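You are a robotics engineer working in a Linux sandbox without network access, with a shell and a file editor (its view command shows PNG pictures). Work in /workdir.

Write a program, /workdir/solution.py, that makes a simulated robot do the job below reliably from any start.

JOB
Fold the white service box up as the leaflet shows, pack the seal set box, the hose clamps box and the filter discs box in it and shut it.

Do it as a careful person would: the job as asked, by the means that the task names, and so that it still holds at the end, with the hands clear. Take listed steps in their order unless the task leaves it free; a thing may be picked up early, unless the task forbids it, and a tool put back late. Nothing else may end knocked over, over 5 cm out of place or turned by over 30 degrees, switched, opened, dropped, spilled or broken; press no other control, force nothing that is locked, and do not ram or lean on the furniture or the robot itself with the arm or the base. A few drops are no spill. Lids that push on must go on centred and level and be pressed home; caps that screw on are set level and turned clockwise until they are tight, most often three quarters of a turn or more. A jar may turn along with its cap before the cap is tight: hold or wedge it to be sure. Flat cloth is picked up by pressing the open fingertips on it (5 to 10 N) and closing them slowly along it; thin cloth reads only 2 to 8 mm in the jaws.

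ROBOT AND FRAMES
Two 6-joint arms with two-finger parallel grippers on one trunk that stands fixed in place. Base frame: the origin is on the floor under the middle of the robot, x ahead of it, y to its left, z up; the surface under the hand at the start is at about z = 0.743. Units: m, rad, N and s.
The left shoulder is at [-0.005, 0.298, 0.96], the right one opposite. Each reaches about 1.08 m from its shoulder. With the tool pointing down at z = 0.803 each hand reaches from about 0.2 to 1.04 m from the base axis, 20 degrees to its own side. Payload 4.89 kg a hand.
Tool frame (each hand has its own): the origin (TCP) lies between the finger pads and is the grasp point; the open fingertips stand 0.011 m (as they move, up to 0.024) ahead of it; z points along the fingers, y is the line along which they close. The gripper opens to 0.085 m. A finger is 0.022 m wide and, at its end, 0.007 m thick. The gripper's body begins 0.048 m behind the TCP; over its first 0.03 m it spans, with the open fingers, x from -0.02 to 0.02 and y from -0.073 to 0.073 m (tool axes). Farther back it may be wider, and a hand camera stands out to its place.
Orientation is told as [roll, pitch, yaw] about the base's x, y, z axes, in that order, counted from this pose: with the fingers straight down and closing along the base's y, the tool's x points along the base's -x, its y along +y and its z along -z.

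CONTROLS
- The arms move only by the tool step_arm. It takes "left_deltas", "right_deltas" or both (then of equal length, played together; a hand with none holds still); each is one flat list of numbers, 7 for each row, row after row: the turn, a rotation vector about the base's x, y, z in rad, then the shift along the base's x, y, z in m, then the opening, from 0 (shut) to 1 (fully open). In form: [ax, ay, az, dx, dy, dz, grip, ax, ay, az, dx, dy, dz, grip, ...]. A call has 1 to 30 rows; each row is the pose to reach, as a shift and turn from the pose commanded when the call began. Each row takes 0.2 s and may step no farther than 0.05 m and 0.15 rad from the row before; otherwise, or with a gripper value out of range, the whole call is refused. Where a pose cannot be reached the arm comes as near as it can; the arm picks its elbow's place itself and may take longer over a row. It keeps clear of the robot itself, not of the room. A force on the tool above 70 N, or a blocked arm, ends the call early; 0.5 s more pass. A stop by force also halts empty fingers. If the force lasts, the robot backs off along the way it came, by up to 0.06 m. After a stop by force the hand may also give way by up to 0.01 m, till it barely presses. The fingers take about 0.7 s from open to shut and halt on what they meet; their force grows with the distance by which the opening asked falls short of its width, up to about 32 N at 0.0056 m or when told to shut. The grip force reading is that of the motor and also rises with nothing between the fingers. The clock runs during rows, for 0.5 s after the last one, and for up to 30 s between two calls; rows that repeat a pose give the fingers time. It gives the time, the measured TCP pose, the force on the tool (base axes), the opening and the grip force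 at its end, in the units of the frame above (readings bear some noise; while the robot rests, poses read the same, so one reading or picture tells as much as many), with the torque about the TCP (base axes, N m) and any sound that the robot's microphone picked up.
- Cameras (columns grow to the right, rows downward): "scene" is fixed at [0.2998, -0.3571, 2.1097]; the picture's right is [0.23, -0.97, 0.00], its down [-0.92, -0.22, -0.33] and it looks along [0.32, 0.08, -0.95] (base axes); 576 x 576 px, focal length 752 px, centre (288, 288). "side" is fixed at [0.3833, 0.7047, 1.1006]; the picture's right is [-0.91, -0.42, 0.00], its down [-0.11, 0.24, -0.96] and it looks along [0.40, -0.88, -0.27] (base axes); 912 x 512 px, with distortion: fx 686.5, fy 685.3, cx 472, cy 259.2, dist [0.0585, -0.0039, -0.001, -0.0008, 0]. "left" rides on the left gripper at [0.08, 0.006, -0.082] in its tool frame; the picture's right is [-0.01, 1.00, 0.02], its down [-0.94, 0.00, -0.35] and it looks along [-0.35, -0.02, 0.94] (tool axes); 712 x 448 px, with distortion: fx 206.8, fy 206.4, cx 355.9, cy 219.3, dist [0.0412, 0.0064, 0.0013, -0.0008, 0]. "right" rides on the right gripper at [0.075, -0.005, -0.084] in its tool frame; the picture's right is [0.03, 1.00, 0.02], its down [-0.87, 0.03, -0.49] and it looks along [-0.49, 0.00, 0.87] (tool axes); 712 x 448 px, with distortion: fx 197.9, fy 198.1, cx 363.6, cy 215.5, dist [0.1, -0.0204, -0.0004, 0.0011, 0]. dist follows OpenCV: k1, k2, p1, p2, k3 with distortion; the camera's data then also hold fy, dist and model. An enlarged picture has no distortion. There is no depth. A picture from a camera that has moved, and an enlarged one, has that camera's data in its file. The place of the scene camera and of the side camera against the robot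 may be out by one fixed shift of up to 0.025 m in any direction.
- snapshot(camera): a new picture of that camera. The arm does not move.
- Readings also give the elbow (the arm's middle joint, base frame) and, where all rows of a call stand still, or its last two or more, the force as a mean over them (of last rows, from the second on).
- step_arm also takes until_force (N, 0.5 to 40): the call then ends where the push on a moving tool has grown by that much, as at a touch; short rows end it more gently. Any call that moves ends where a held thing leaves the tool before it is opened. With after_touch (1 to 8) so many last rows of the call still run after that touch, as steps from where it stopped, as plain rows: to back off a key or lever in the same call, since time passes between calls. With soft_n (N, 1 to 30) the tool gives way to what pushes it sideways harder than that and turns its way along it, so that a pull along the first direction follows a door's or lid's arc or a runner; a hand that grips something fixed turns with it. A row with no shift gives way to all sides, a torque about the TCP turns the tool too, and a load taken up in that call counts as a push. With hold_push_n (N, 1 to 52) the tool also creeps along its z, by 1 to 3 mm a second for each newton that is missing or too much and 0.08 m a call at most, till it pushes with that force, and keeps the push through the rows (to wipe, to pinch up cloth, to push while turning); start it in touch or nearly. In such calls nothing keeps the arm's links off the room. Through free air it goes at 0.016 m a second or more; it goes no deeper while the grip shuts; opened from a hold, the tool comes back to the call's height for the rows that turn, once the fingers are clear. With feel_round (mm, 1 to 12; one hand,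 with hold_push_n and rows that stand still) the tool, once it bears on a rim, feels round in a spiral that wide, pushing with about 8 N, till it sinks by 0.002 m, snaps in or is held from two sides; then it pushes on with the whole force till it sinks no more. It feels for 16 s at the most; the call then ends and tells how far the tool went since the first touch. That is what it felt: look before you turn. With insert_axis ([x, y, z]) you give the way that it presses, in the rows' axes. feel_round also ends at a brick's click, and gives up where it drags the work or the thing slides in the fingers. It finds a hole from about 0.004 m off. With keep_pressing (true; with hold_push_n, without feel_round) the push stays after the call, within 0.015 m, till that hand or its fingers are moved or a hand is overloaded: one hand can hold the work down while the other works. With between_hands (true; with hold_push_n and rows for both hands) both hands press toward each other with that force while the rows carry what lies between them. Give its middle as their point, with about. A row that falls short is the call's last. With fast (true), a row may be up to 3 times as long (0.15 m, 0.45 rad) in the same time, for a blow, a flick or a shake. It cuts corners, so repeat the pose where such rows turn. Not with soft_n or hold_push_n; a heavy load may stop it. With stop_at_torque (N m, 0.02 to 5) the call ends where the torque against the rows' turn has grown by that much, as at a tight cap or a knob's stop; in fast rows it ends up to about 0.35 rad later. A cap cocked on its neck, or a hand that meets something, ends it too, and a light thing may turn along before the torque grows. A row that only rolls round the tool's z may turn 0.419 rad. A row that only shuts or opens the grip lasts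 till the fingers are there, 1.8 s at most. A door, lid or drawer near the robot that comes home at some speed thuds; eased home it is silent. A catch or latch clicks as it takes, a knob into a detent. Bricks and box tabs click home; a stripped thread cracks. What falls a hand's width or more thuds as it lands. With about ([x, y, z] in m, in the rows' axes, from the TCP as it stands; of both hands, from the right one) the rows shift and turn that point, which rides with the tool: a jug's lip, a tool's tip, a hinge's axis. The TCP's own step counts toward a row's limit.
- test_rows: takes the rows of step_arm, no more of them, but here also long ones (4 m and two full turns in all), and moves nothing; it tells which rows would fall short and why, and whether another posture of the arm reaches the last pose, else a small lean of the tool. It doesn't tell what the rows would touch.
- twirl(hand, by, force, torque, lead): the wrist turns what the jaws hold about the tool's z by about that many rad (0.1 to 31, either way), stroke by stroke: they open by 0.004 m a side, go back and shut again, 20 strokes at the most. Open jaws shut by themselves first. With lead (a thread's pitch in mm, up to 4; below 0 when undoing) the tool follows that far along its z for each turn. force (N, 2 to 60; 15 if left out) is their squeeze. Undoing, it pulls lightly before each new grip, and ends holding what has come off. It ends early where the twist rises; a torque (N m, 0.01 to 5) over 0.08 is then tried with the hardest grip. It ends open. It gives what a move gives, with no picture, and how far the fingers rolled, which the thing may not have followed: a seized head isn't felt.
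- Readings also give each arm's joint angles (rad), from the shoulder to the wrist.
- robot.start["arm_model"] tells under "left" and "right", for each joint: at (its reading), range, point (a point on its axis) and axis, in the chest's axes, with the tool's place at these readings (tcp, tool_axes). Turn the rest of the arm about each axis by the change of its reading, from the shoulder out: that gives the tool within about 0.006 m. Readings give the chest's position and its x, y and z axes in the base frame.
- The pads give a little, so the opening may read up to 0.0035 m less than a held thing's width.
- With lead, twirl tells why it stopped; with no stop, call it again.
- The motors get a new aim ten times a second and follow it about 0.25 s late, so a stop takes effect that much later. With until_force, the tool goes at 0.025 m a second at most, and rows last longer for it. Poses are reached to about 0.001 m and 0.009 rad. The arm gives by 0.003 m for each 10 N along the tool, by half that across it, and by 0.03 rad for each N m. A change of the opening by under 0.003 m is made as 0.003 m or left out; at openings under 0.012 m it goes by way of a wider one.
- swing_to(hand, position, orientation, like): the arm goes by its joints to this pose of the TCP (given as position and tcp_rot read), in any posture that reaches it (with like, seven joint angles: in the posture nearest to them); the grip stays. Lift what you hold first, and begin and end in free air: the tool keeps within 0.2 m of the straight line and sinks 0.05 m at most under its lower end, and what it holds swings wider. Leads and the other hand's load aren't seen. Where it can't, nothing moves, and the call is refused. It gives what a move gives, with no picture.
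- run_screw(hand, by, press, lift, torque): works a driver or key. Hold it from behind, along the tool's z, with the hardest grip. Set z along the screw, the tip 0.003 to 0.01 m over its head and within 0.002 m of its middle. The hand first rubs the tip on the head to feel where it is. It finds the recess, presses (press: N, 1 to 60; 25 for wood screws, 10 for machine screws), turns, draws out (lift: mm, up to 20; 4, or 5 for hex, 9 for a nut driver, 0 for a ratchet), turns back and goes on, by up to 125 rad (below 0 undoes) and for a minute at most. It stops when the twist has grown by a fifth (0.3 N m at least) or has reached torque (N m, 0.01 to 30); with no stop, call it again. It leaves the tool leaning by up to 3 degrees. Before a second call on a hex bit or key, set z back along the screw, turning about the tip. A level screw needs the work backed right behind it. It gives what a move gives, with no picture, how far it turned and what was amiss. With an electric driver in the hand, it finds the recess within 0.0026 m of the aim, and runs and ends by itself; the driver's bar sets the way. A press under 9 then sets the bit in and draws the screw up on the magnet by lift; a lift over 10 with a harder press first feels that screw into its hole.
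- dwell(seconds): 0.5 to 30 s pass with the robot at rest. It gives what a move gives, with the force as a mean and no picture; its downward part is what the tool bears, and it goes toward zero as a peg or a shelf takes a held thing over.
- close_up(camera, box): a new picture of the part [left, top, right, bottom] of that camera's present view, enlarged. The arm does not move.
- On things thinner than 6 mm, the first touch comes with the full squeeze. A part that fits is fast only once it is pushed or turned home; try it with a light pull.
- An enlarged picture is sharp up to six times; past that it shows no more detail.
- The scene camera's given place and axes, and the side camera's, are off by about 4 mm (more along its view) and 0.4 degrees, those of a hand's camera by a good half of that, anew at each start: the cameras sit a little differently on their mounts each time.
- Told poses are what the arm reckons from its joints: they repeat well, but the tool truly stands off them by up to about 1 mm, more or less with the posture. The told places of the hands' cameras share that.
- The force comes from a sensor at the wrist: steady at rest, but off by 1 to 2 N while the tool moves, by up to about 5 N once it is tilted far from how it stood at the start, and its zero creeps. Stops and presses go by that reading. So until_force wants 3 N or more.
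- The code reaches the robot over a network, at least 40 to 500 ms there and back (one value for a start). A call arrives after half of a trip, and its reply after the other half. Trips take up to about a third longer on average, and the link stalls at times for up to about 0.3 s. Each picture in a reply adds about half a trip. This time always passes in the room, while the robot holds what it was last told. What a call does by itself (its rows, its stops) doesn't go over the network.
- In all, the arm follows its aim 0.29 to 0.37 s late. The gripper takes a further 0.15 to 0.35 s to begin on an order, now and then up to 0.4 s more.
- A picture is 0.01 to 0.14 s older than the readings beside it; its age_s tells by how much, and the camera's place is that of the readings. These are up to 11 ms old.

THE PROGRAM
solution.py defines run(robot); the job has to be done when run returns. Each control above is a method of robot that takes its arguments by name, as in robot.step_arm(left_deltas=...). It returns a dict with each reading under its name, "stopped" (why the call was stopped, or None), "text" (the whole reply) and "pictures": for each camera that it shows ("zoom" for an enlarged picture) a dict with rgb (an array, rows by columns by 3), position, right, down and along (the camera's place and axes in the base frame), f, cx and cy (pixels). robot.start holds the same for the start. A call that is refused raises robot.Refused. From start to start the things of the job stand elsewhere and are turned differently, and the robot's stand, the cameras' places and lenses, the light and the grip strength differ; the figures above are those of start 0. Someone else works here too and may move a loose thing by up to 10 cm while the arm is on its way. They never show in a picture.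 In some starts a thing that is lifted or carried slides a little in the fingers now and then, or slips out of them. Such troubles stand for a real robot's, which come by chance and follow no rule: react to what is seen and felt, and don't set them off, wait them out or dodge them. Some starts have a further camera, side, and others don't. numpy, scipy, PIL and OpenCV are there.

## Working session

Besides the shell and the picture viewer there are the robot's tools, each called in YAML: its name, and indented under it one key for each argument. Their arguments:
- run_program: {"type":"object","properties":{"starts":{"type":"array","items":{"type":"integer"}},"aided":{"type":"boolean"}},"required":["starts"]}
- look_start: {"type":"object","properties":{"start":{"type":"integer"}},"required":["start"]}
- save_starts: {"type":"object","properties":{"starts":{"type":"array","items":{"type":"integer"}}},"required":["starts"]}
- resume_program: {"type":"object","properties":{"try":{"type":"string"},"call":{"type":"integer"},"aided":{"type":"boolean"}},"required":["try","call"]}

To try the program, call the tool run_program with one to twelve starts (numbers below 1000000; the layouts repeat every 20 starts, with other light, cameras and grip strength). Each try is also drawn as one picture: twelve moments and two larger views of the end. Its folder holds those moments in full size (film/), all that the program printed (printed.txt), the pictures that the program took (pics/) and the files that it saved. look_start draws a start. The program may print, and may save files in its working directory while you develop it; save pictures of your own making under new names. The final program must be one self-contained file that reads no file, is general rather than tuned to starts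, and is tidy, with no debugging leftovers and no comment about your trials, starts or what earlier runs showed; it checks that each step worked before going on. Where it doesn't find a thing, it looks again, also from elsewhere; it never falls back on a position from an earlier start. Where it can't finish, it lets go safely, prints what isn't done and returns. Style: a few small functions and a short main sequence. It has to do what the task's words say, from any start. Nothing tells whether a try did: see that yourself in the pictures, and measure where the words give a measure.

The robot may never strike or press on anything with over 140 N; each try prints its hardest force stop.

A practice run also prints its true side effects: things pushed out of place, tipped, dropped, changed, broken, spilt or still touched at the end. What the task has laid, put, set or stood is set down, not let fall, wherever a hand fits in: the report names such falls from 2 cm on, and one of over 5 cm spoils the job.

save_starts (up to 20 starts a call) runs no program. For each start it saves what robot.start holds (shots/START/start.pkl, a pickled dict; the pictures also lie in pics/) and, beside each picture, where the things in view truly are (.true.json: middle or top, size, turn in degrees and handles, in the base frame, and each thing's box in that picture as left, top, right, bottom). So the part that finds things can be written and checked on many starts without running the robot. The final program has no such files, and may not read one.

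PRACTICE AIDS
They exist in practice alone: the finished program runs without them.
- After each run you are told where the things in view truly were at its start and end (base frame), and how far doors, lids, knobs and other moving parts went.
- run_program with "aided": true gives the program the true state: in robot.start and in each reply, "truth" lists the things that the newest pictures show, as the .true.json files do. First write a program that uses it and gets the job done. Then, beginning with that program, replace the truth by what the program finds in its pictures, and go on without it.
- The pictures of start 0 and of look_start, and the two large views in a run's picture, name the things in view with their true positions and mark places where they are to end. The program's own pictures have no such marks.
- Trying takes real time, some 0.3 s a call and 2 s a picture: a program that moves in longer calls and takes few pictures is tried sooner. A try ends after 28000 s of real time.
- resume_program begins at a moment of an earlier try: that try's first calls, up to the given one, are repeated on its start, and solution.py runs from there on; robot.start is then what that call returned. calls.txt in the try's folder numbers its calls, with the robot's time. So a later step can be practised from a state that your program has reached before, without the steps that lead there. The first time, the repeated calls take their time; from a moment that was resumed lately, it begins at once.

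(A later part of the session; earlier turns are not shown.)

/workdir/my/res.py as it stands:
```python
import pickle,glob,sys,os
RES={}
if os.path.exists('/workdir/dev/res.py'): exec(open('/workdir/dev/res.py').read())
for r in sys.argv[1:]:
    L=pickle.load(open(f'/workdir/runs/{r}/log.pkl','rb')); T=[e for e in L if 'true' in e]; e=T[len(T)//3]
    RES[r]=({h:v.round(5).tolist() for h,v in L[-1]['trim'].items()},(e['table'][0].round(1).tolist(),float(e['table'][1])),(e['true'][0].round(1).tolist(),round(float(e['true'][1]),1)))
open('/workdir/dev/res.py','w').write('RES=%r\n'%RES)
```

```bash
cd /workdir && wc -l src/* && cat d.sh f.sh
```

```text
  203 src/10_motion.py
  244 src/20_sight.py
   59 src/25_table.py
  125 src/30_hands.py
   86 src/35_survey.py
  241 src/40_fold.py
   78 src/45_cartons.py
  175 src/50_pack.py
  107 src/60_shut.py
   56 src/70_main.py
 1374 total
#!/bin/bash
cd /workdir; cat src/[0-8]*.py dev/aid.py dev/res.py dev/t.py > solution.py
#!/bin/bash
# final build
cd /workdir; cat src/[0-8]*.py | grep -v '#dbg' > solution.py; python3 - <<'P'
import ast,re,collections
s=open('solution.py').read(); t=ast.parse(s)
words=collections.Counter(re.findall(r'\w+',s))
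for n in ast.walk(t):
    if isinstance(n,(ast.FunctionDef,ast.ClassDef)) and words[n.name]<2 and n.name!='run': print('unused def',n.name)
    if isinstance(n,ast.Attribute) and isinstance(n.ctx,ast.Store) and not any(isinstance(m,ast.Attribute) and m.attr==n.attr and isinstance(m.ctx,ast.Load) for m in ast.walk(t)): print('unused attr',n.attr)
    if isinstance(n,(ast.FunctionDef,ast.Module)):
        st={m.id for m in ast.walk(n) if isinstance(m,ast.Name) and isinstance(m.ctx,ast.Store)}|({a.arg for a in n.args.args} if hasattr(n,'args') else set())
        ld={m.id for m in ast.walk(n) if isinstance(m,ast.Name) and isinstance(m.ctx,ast.Load)}
        if st-ld-{'_'}: print('unused',getattr(n,'name','module'),st-ld-{'_'})
print(len(s.split('\n')),'lines; longest',max(map(len,s.split('\n'))),'; >125:',sum(len(l)>125 for l in s.split('\n')))
P
```

```bash
cd /workdir && cat src/40_fold.py
```

```text
class Crease:
    """A level crease, and the card that lies outward of it."""

    def __init__(self, hinge, outward, length):
        self.hinge, self.outward, self.length = np.array(hinge, float), outward, length

    def point(self, degrees, radius, below=1.5):
        """A point on the card's underside when it is folded by so much."""
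        return self.hinge + leaning(self.outward, 90 - degrees) * radius + leaning(self.outward, 180 - degrees) * below


FRONT = Crease([0, -76.5, 1.5], -Y, 133.5)
WALL_TOP = Crease([0, -76.5, 66.7], -Y, 68.3)
INNER = Crease([0, -69.7, 66.7], -Y, 61.5)
BACK = Crease([0, 76.5, 1.5], Y, 264.5)
FLOOR = Crease([0, 76.5, 1.5], -Y, 153)
LID = Crease([0, 76.5, 66.5], Y, 142.5)
FLAP = Crease([0, 284, 1.5], Y, 57)


class Edge:
    """The shut fingers, set on the table beside a flat panel's edge, which they lift by friction."""

    def __init__(self, rig, box, hand, crease, up, camera):
        self.rig, self.box, self.hand, self.crease, self.up, self.camera = rig, box, hand, crease, up, camera
        self.bite = 1.5
        travel(rig, box, hand, self.finger(crease.point(0, crease.length + 6, -8)))
        self.free = rig.force(hand)
        for depth in (3.5, 5.5):
            rig.move(hand, self.finger(crease.point(0, crease.length + 6, depth)), step=3)
            if self.felt()[2] > 3:
                break
        self.depth = depth - max(0, self.felt()[2] - 3) / 3

    def felt(self):
        return (self.rig.force(self.hand) - self.free) @ self.box.axes

    def finger(self, point, lean=0):
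        """The pose with the fingertips' inward edge at the point and the hand leaning outward."""
        tilt = turn(np.cross(Z, self.crease.outward), lean)
        return self.box.pose(point + tilt @ self.crease.outward * HALF_FINGER, tilt @ self.up, tilt @ self.camera)

    def press(self):
        crease = self.crease
        against = lambda: self.finger(crease.point(0, crease.length - self.bite, self.depth))
        self.rig.move(self.hand, self.finger(crease.point(0, crease.length + 6, self.depth)), against(), step=1.5)
        for _ in range(4):
            missing = 8.5 - self.felt() @ (crease.outward - 0.3 * Z)
            if missing < 1.5:
                break
            self.bite += min(2.5, missing / 3)
            self.rig.move(self.hand, against())
        print('   push', round(1.5 - self.depth, 1), round(self.bite, 1), self.felt())  #dbg

    def arc(self, degrees):
        bite = np.interp(degrees, [0, 30, 80], [self.bite, self.bite + 2, 13])
        depth = np.interp(degrees, [30, 80], [self.depth, 1.5])
        return self.finger(self.crease.point(degrees, self.crease.length - bite, depth))

    def loosen(self, degrees):
        """A first short lift, after which the edge stays off the table; then presses against it anew."""
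        self.press()
        self.rig.move(self.hand, *map(self.arc, np.linspace(1, degrees, 18)))
        rep(self.rig, 'first', self.box)  #dbg
        self.rig.move(self.hand, self.finger(self.crease.point(degrees, self.crease.length + 8)),
                      self.finger(self.crease.point(3, self.crease.length + 10)), step=12)
        self.press()


def fold_over(rig, box, hand, crease, angle, up, camera):
    """Lifts a flat panel and bends it past its place, to which it springs back."""
    edge = Edge(rig, box, hand, crease, up, camera)
    edge.loosen(24)
    rig.move(hand, *map(edge.arc, np.linspace(4, angle, 30)))
    rep(rig, 'end', box)  #dbg
    rig.wait(5)
    rig.move(hand, *map(edge.arc, np.linspace(angle, 55, 10)))


def fold_side(rig, box, side):
    hold_floor(rig, box, box.lid_hand, -side * 22, 35, 35)
    fold_over(rig, box, box.front_hand, Crease([side * 91.5, -15, 1.5], X * side, 64.5), 155, leaning(-Y, 20), -X)
    inspect(rig, box, box.front_hand, 0, {('side', side): 88, ('ear', side, 1): -22, ('ear', side, -1): -22})
    return box.folds['side', side] > 78


def fold_ear(rig, box, side, end):
    """Sweeps an ear round into the tray, low down, so that it springs back to stand square."""
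    hand, angle = box.lid_hand if end > 0 else box.front_hand, 166 if box.folds['ear', side, end] > 60 else 161
    hold_floor(rig, box, other(hand), *((0, -10, 25) if end > 0 else (0, 35, 35)))
    hinge = np.array([side * 91.5, end * 73.5, 13])
    behind = lambda degrees: X * side * cos(degrees) + Y * end * sin(degrees)

    def at(degrees, camera, off=1.5):
        facing = behind(np.clip(degrees, 30, 140))
        tip = hinge + behind(degrees + 90) * 46 + behind(degrees) * off + leaning(facing, 105) * HALF_FINGER
        return box.pose(tip, leaning(facing, 15), facing * camera)

    sweep = np.linspace(-35, angle, 28)
    camera = 1 if all(abs(roll(hand, at(a, 1))) < MOST_ROLL for a in sweep) else -1
    travel(rig, box, hand, at(-35, camera, 8), 100)
    rig.move(hand, *[at(a, camera) for a in sweep])
    rep(rig, 'end %d' % camera, box)  #dbg
    rig.wait(4)
    rig.move(hand, *[at(a, camera) for a in np.linspace(angle, 65, 10)])
    if end > 0:
        square_up(rig, box, hand, side)
    inspect(rig, box, hand, end * 30, {('side', side): 85 + 4 * end, ('ear', side, end): 93})
    return box.folds['ear', side, end] > 87


def square_up(rig, box, hand, side):
    """Nudges a side wall upright."""
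    own = box.side_of(hand)
    at = lambda x: box.pose(X * side * (x + HALF_FINGER) + own * 20 + Z * 45, leaning(own, 20))
    travel(rig, box, hand, at(118), 100)
    rig.move(hand, at(91.5), at(91.5), at(91.5), at(105), step=8)


def raise_front(rig, box):
    """Stands the front wall up and creases it at its top."""
    hand = box.front_hand
    hold_floor(rig, box, box.lid_hand, 0, 30, 25)
    edge = Edge(rig, box, hand, FRONT, Z, -Y)
    edge.loosen(32)
    radius = lambda a: np.interp(a, [0, 15, 45, 75], [133.5 - edge.bite, 131.5 - edge.bite, 128 - edge.bite, 88])
    rig.move(hand, *[edge.finger(FRONT.point(a, radius(a)), np.interp(a, [5, 65, 90], [0, 30, 15]))
                     for a in np.linspace(2, 91, 40)])
    rep(rig, 'up', box)  #dbg
    rig.move(hand, *[edge.finger(WALL_TOP.point(a, 23), np.interp(a, [90, 160, 190], [15, 0, -10]))
                     for a in np.linspace(95, 188, 14)])
    rep(rig, 'top', box)  #dbg
    rig.wait(4)
    rig.move(hand, edge.finger([0, -75, 100]), edge.finger([0, -160, 100], 10), step=8)
    inspect(rig, box, hand, -40, {'front': 51, 'top': 45, 'inner': 4})
    return box.folds['front'] > 40 and box.folds['top'] + box.folds['inner'] > 35


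def straddle(box, outer, inner):
    """The pose with one fingertip at each of these points, across the front wall."""
    across = inner - outer
    return box.pose((outer + inner) / 2, np.cross(X, across), -X, np.linalg.norm(across))


def roll_over(rig, box):
    """Rolls the inner wall over the ears between the fingers, and presses its tabs into their slots."""
    hand, level, outer = box.front_hand, INNER.point(180, 56), np.array([0, -78.5, 14])
    hold_floor(rig, box, box.lid_hand, 0, 30, 25)
    way = []
    for back in np.linspace(80, 0, 24):
        tip = FRONT.hinge + turn(X, back) @ (INNER.point(180, 56 + back / 6) - FRONT.hinge)
        way.append(straddle(box, tip - turn(X, -back / 5) @ (level - outer), tip))
    travel(rig, box, hand, way[0], 160)
    rig.move(hand, *way, step=8)
    rep(rig, 'level', box)  #dbg
    rig.move(hand, *[straddle(box, outer, INNER.point(a, 56)) for a in np.linspace(183, 250, 23)])
    rep(rig, '250', box)  #dbg
    pinch = lambda gap, lift: straddle(box, outer + Z * lift, outer + Z * lift + Y * gap)
    rig.move(hand, pinch(28, 0), pinch(15, 6.5), pinch(10, 5), step=0.8)
    rep(rig, '10', box)  #dbg
    rig.move(hand, rig.told[hand].jaws(0))
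    for _ in range(5):
        if rig.measured(hand).gap > 11:
            rig.wait(4)
    closed = rig.measured(hand).gap < 11
    rep(rig, 'shut %s' % rig.measured(hand).gap, box)  #dbg
    rig.move(hand, pinch(10, 1).jaws(0), step=1.5)
    rig.move(hand, rig.told[hand].jaws(50))
    bear_on(rig, box, hand, box.pose([0, -72, 68], Z, -Y), 28, 100)
    rep(rig, 'pressed', box)  #dbg
    inspect(rig, box, hand, -40, {'front': 90, 'top': 90, 'inner': 90})
    if box.folds['front'] < 80 or not closed:
        return False
    locked = 'front', 'top', 'inner', ('side', 1), ('side', -1), ('ear', 1, -1), ('ear', -1, -1)
    box.folds.update(dict.fromkeys(locked, 90))
    return True


def raise_back(rig, box):
    """Stands the back wall up by the flap's far edge, and lets it spring back."""
    hand = box.lid_hand
    hold(rig, box, box.front_hand, box.pose([0, 0, 3], leaning(-Y, 10)), 150)
    edge = Edge(rig, box, hand, BACK, Z, Y)
    edge.loosen(28)

    def at(degrees):
        lean = np.interp(degrees, [5, 22, 60, 97], [0, 35, 35, 20])
        radius = BACK.length - np.interp(degrees, [4, 14, 30], [edge.bite, edge.bite + 3, 17])
        return edge.finger(BACK.point(degrees, radius) - leaning(Y, lean) * 9, lean)

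    rig.move(hand, *map(at, np.linspace(4, 30, 25)))
    rep(rig, '30', box)  #dbg
    rig.move(hand, *map(at, np.linspace(33, 98, 20)))
    rep(rig, 'up', box)  #dbg
    rig.move(hand, *map(at, np.linspace(98, 25, 22)), edge.finger(BACK.point(22, 285), 20))
    inspect(rig, box, hand, 120, {'back': 27})
    return box.folds['back'] > 14


def on_lid(box, degrees):
    return on_card(box, box.front_hand, BACK.point(degrees, 105, -1.5), 30, -1)


def lay_lid_down(rig, box):
    """Pins the lid to the table, which tips the tray up."""
    stand_by(rig, box, box.lid_hand)
    travel(rig, box, box.front_hand, on_lid(box, 65), 200)
    rig.move(box.front_hand, *[on_lid(box, a) for a in np.linspace(65, 6, 20)])
    bear_on(rig, box, box.front_hand, on_lid(box, 0), 32, 0)
    box.folds['floor'] = max(box.folds['back'], box.folds.get('floor', 0))
    inspect(rig, box, box.lid_hand, 230, {'back': 0})
    return box.folds['back'] < 8


def fold_wing(rig, box, side):
    hold(rig, box, box.front_hand, on_lid(box, 0), 230)
    fold_over(rig, box, box.lid_hand, Crease([side * 87.5, 230, 1.5], X * side, 55.5), 161, leaning(Y, 25), -X)
    inspect(rig, box, box.lid_hand, 230, {('wing', side): 95})
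    return box.folds['wing', side] > 86


def fold_flap(rig, box):
    """Creases the flap short of square, so that it will spring against the front wall and keep the lid shut."""
    hold(rig, box, box.front_hand, on_lid(box, 0), 230)
    fold_over(rig, box, box.lid_hand, FLAP, 108, Z, Y)
    inspect(rig, box, box.lid_hand, 230, {'flap': 62})
    return box.folds['flap'] > 48


def set_tray_down(rig, box):
    on_floor = lambda degrees: box.pose(FLOOR.point(degrees, 45, -3), leaning(Y, 10), Y)
    stand_by(rig, box, box.lid_hand)
    if rig.force(box.front_hand)[2] > 10:
        rig.move(box.front_hand, *[on_lid(box, a) for a in np.linspace(0, 50, 12)])
    travel(rig, box, box.front_hand, on_floor(60), 110)
    rig.move(box.front_hand, *map(on_floor, np.linspace(60, 0, 20)))
    stand_by(rig, box, box.front_hand)
    inspect(rig, box, box.lid_hand, 100, {'floor': 0, 'back': 26, 'lid': 5, ('wing', 1): 94, ('wing', -1): 94})
    return box.folds['floor'] < 8
```

```bash
cd /workdir && cat src/10_motion.py src/30_hands.py
```

```text
"""Folds the white service box as its leaflet shows, packs the three small boxes in it and shuts it.

One hand pins the card while the other bends a panel past its place, to which it springs back. After each step a
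hand's camera finds the box anew and measures the fold. Lengths are in mm, angles in degrees, forces in N.
"""
import re
import warnings
from contextlib import suppress
from itertools import product

import cv2
import numpy as np
from scipy import ndimage, optimize
from scipy.spatial.transform import Rotation

HANDS = ('left', 'right')
POINTING_DOWN = np.diag([-1.0, 1.0, -1.0])
X, Y, Z = np.eye(3)
FULL_GAP = 85.0
HALF_FINGER = 11.0
ARM_BASE = {'left': np.array([60, 420, 960]), 'right': np.array([60, -420, 960])}
TABLE_WIDTH = 1200
ROUGH_LEVEL = 743
MOST_ROLL = 165


class Failed(Exception):
    """A step that could not be done."""


def sin(degrees):
    return np.sin(np.radians(degrees))


def cos(degrees):
    return np.cos(np.radians(degrees))


def unit(vector):
    return np.asarray(vector, float) / np.linalg.norm(vector)


def turn(axis, degrees):
    return Rotation.from_rotvec(unit(axis) * np.radians(degrees)).as_matrix()


def other(hand):
    return HANDS[hand == 'left']


def finger_length(gap):
    """How far the fingertips stand ahead of the TCP at this opening."""
    return np.sqrt(57.5 ** 2 - (gap / 2 - 6) ** 2) - 33.2


class Pose:
    """A hand's pose in the base frame: the point between the fingertips, the tool's axes, the opening."""

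    def __init__(self, tip, axes, gap):
        self.tip, self.axes, self.gap = np.asarray(tip, float), axes, gap
        self.tcp = self.tip - axes[:, 2] * finger_length(gap)
        self.wrist = self.tcp - axes[:, 2] * 242

    def shifted(self, by):
        return Pose(self.tip + by, self.axes, self.gap)

    def opened(self, gap):
        return Pose(self.tip, self.axes, gap)

    def jaws(self, gap):
        """The pose that only the jaws' moving leads to."""
        return Pose(self.tcp + self.axes[:, 2] * finger_length(gap), self.axes, gap)

    def way_to(self, goal, step):
        """Poses along the straight way to the goal, one for each row."""
        spin = Rotation.from_matrix(goal.axes @ self.axes.T).as_rotvec()
        angle = np.linalg.norm(spin)
        length = np.linalg.norm(goal.tip - self.tip) + abs(finger_length(goal.gap) - finger_length(self.gap))
        rows = int(np.ceil(max(1, length / step, angle / 0.13) - 0.05))
        return [Pose(self.tip + (goal.tip - self.tip) * t, Rotation.from_rotvec(spin * t).as_matrix() @ self.axes,
                     self.gap + (goal.gap - self.gap) * t) for t in np.arange(1, rows + 1) / rows]

    def way_through(self, goals, step):
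        poses = [self]
        for goal in goals:
            poses += poses[-1].way_to(goal, step)
        return poses[1:]


def forearm(hand, pose):
    """The forearm's end when its hand has this pose, and the direction across the plane in which the arm bends."""
    inward = 1 if hand == 'right' else -1
    x, y, _ = pose.wrist - ARM_BASE[hand]
    aside = turn(Z, np.degrees(np.arctan2(y, x) - inward * np.arcsin(min(1, 134 / np.hypot(x, y))))) @ Y
    return pose.wrist - 127 * inward * aside - 100 * unit(np.cross(pose.axes[:, 2], aside)), aside


def spare_reach(hand, pose):
    """How much nearer to its base and how much farther from it the arm could hold this pose."""
    return (np.hypot(*(pose.wrist - ARM_BASE[hand])[:2]) - 275,
            810 - np.linalg.norm(forearm(hand, pose)[0] - ARM_BASE[hand]))


def roll(hand, pose):
    """The angle of the arm's last joint at this pose."""
    x, y, _ = forearm(hand, pose)[1] @ pose.axes
    return np.degrees(np.arctan2(x, y))


class Rig:
    """The robot, with its last reading and the poses that its hands were told."""

    def __init__(self, robot):
        self.robot, self.reading, self.table = robot, robot.start, None
        self.trim = {hand: np.zeros(6) for hand in HANDS}
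        self.told = {hand: self.measured(hand) for hand in HANDS}

    def measured(self, hand):
        axes = Rotation.from_euler('xyz', self.reading[hand + '_tcp_rot']).as_matrix() @ POINTING_DOWN
        gap = float(np.clip(1000 * self.reading[hand + '_width'], 0, FULL_GAP))
        return Pose(1000 * np.array(self.reading[hand + '_position']) + axes[:, 2] * finger_length(gap), axes, gap)

    def force(self, hand):
        return np.array(self.reading.get(hand + '_mean force', self.reading[hand + '_ft_force']))

    def room(self, pose):
        """How far the right forearm stays clear of the ledge over the table's right end when its hand has this pose."""
        end, aside = forearm('right', pose)
        reach = end - ARM_BASE['right']
        rise = np.degrees(np.arccos(min(1, (reach @ reach + 425 ** 2 - 392 ** 2) / 850 / np.linalg.norm(reach))))
        elbow = ARM_BASE['right'] + turn(aside, -rise) @ unit(reach) * 425
        _, along, height = self.table.local(np.vstack([np.linspace(end, elbow, 14), end - 20 * aside])).T
        inside = along + TABLE_WIDTH
        from_ledge = np.hypot((inside - 125).clip(0), (np.abs(height - 377) - 30).clip(0))
        return min(from_ledge.min(), inside[height < 377].min(initial=np.inf)) - 75

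    def rows(self, hand, poses):
        start = self.told[hand]
        if hand == 'right' and self.table and min(map(self.room, poses)) < min(-5, self.room(start) - 5):
            raise Failed('the right arm would come too near the wall')
        return [float(number) for pose in poses for number in (
            *Rotation.from_matrix(pose.axes @ start.axes.T).as_rotvec(),
            *(pose.tcp - start.tcp) / 1000, np.clip(pose.gap / FULL_GAP, 0, 1))]

    def follow(self, ways, **options):
        """Takes hands through their poses together, one for each row; tells whether an awaited touch ended that."""
        while any(ways.values()):
            self.reading = self.robot.step_arm(
                **{hand + '_deltas': self.rows(hand, way[:30]) for hand, way in ways.items()}, **options)
            text = self.reading['text']
            row = re.search(r'stopped in row (\d+)', text)
            done = int(row[1]) if row else 30
            self.told.update({hand: way[:done][-1] for hand, way in ways.items()})
            ways = {hand: way[done:] for hand, way in ways.items()}
            if self.reading['stopped'] or 'short by' in text:
                self.told = {hand: self.measured(hand).jaws(self.told[hand].gap) for hand in HANDS}
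                if self.reading['stopped'] and 'until_force' in options:
                    return True
                if 'left the tool' not in text:
                    raise Failed(self.reading['stopped'] or 'a pose is out of reach')
        return False

    def move(self, hand, *goals, step=40, **options):
        return self.follow({hand: self.told[hand].way_through(goals, step)}, **options)

    def wait(self, seconds):
        self.reading = self.robot.dwell(seconds=seconds)


class Box:
    """The box's frame: origin on the table under the floor's middle, x away from the robot, y toward the lid."""

    def __init__(self, origin, heading, folds=()):
        self.folds = dict(folds)
        self.place(origin, heading)

    def place(self, origin, heading):
        self.origin, self.heading = np.array(origin, float), heading
        to_lid = turn(Z, heading) @ Y
        away = np.cross(to_lid, Z) * np.sign(to_lid[1])
        self.axes = np.column_stack([away, to_lid, Z])
        self.lid_hand, self.front_hand = HANDS if to_lid[1] > 0 else HANDS[::-1]

    def world(self, points):
        return self.origin + np.asarray(points, float) @ self.axes.T

    def local(self, points):
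        return (np.asarray(points, float) - self.origin) @ self.axes

    def side_of(self, hand):
        """The direction in which this hand's arm lies."""
        return Y if hand == self.lid_hand else -Y

    def pose(self, tip, up=Z, camera=-X, gap=0):
        """The pose with the fingertips at tip, the wrist toward up and the hand's camera toward camera."""
        along, across = -self.axes @ unit(up), self.axes @ camera
        across = unit(across - along * (across @ along))
        return Pose(self.world(tip), np.column_stack([across, np.cross(along, across), along]), gap)


def leaning(toward, degrees):
    return Z * cos(degrees) + toward * sin(degrees)



def attainable(rig, hand, pose):
    """The pose, shifted as far as it takes to bring it within the arm's reach and off the wall."""
    for _ in range(100):
        (near, far), outward = spare_reach(hand, pose), unit((pose.wrist - ARM_BASE[hand]) * [1, 1, 0])
        if hand == 'right' and rig.table and rig.room(pose) < -2:
            pose = pose.shifted(rig.table.axes @ Y * 4)
        elif min(near, far) < 0:
            pose = pose.shifted(outward * (4 if near < 0 else -4))
        else:
            break
    return pose


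def travel(rig, box, hand, goal, height=140, step=40):
    """Up, across at this height over the table, and down to the goal."""
    level = box.origin[2] + height
    start, end = [pose.shifted(Z * max(0, level - pose.tip[2])) for pose in (rig.told[hand], goal)]
    way = [start, end, end, end, goal]
    if abs(roll(hand, start) - roll(hand, end)) > 120:
        middle = Pose((start.tip + end.tip) / 2, POINTING_DOWN, goal.gap)
        way.insert(1, middle)
    rig.move(hand, *[attainable(rig, hand, pose) for pose in rig.told[hand].way_through(way, step)], step=step)


def stand_by(rig, box, hand):
    own = box.side_of(hand)
    travel(rig, box, hand, box.pose(Y * 85 + own * 305 + Z * 230, leaning(own, 15)), 230)


def loosen(rig, hand):
    rig.move(hand, rig.told[hand].jaws(min(rig.measured(hand).gap + 7, FULL_GAP)))


def look(rig, camera):
    return View(rig, camera, rig.robot.snapshot(camera=camera)['pictures'][camera])


def look_at(rig, box, hand, target, up, camera=-X, distance=200):
    travel(rig, box, hand, box.pose(target + up * distance, up, camera, FULL_GAP))
    return look(rig, hand)


def fit_shape(rig, box, place, view, expected):
    """The box as the picture shows it near this place, with the expected folds measured, and how well it fits."""
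    guess = Box(place.origin, place.heading, {**box.folds, **expected})
    align(rig, guess, [view], (10, 6, 4))
    for name in expected:
        guess.folds[name] = measure_fold(view, guess, name, box.folds.get(name, 0))
    return guess, align(rig, guess, [view], (6, 3, 3))


def search_around(rig, box, view, expected):
    """The place, within a hand's width of its last one, at which the box's former or expected shape fits best."""
    shifts, shapes = np.arange(-96, 97, 24), [box.folds] + [{**box.folds, **expected}] * bool(expected)
    guesses = [Box(box.world([x, y, 0]), box.heading, folds) for x in shifts for y in shifts for folds in shapes]
    return max(guesses, key=lambda guess: align(rig, guess, [view], (18, 14, 10, 6, 4)))


def inspect(rig, box, hand, y=0, expected=()):
    """Looks at the box from above, finds its place anew and measures the folds that are expected to have changed."""
    place, expected = box, dict(expected)
    for lean, distance, least in ((20, 200, 0.47), (14, 300, 1), (20, 200, 0.45), (14, 240, 0.42), (20, 200, 0.38)):
        view = look_at(rig, place, hand, np.array([0, y, 25]), leaning(box.side_of(hand), lean), -X, distance)
        guess, fit = fit_shape(rig, box, place, view, expected)
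        rep_box(rig, box, guess, expected, fit)  #dbg
        if fit < 0.62:
            rival, rival_fit = fit_shape(rig, box, search_around(rig, box, view, expected), view, expected)
            if rival_fit > max(fit + 0.08, 0.45):
                place = rival
                print('   rival %.2f' % rival_fit, box.local(rival.origin))  #dbg
                continue
        if fit > least:
            box.place(guess.origin, guess.heading)
            box.folds = guess.folds
            return view
    raise Failed('the box was lost from sight')


def still_there(rig, box):
    """Whether the hands' cameras, from where they are, show the box at its last place."""
    guess = Box(box.origin, box.heading, box.folds)
    fit = align(rig, guess, [look(rig, hand) for hand in HANDS])
    print('   still %.2f' % fit, box.local(guess.origin))  #dbg
    return fit > 0.3 and np.linalg.norm(guess.origin - box.origin) < 8


def bear_on(rig, box, hand, touch, newtons, height=140):
    """Sets the fingers down at a pose and presses straight down."""
    travel(rig, box, hand, touch.shifted(Z * 10), height)
    free = rig.force(hand)
    rig.move(hand, touch.shifted(-Z * newtons / 5), step=3)
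    for _ in range(4):
        spare = rig.force(hand) - free - Z * newtons
        if np.abs(spare).max() < 4:
            break
        rig.move(hand, rig.told[hand].shifted(spare / [5, 5, 3]), step=2)
    if abs(rig.measured(hand).tip[2] - touch.tip[2]) > 4: print('   bear', rig.measured(hand).tip[2] - touch.tip[2])  #dbg
    if abs(rig.measured(hand).tip[2] - touch.tip[2]) > 10:
        raise Failed('the card was not felt where it was seen')


def on_card(box, hand, point, lean, camera=1):
    """The pose with an edge of the shut fingertips on a point and the hand leaning to its own side."""
    own = box.side_of(hand)
    return box.pose(point - leaning(own, lean + 90) * HALF_FINGER, leaning(own, lean), own * camera)


def hold(rig, box, hand, pose, y=0):
    """Pins the card to the table, unless the hand does so already, and has the other hand see that it stayed."""
    there = np.linalg.norm(rig.measured(hand).wrist - pose.wrist) < 12
    if there and rig.force(hand)[2] > 20:
        return
    if not there:
        stand_by(rig, box, other(hand))
    bear_on(rig, box, hand, pose, 32, 0 if there else 140)
    origin = box.origin
    inspect(rig, box, other(hand), y)
    if np.linalg.norm(box.origin - origin) > 10:
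        raise Failed('the box has moved')


def hold_floor(rig, box, hand, x, y, lean):
    hold(rig, box, hand, on_card(box, hand, [x, y, 3], lean))
```

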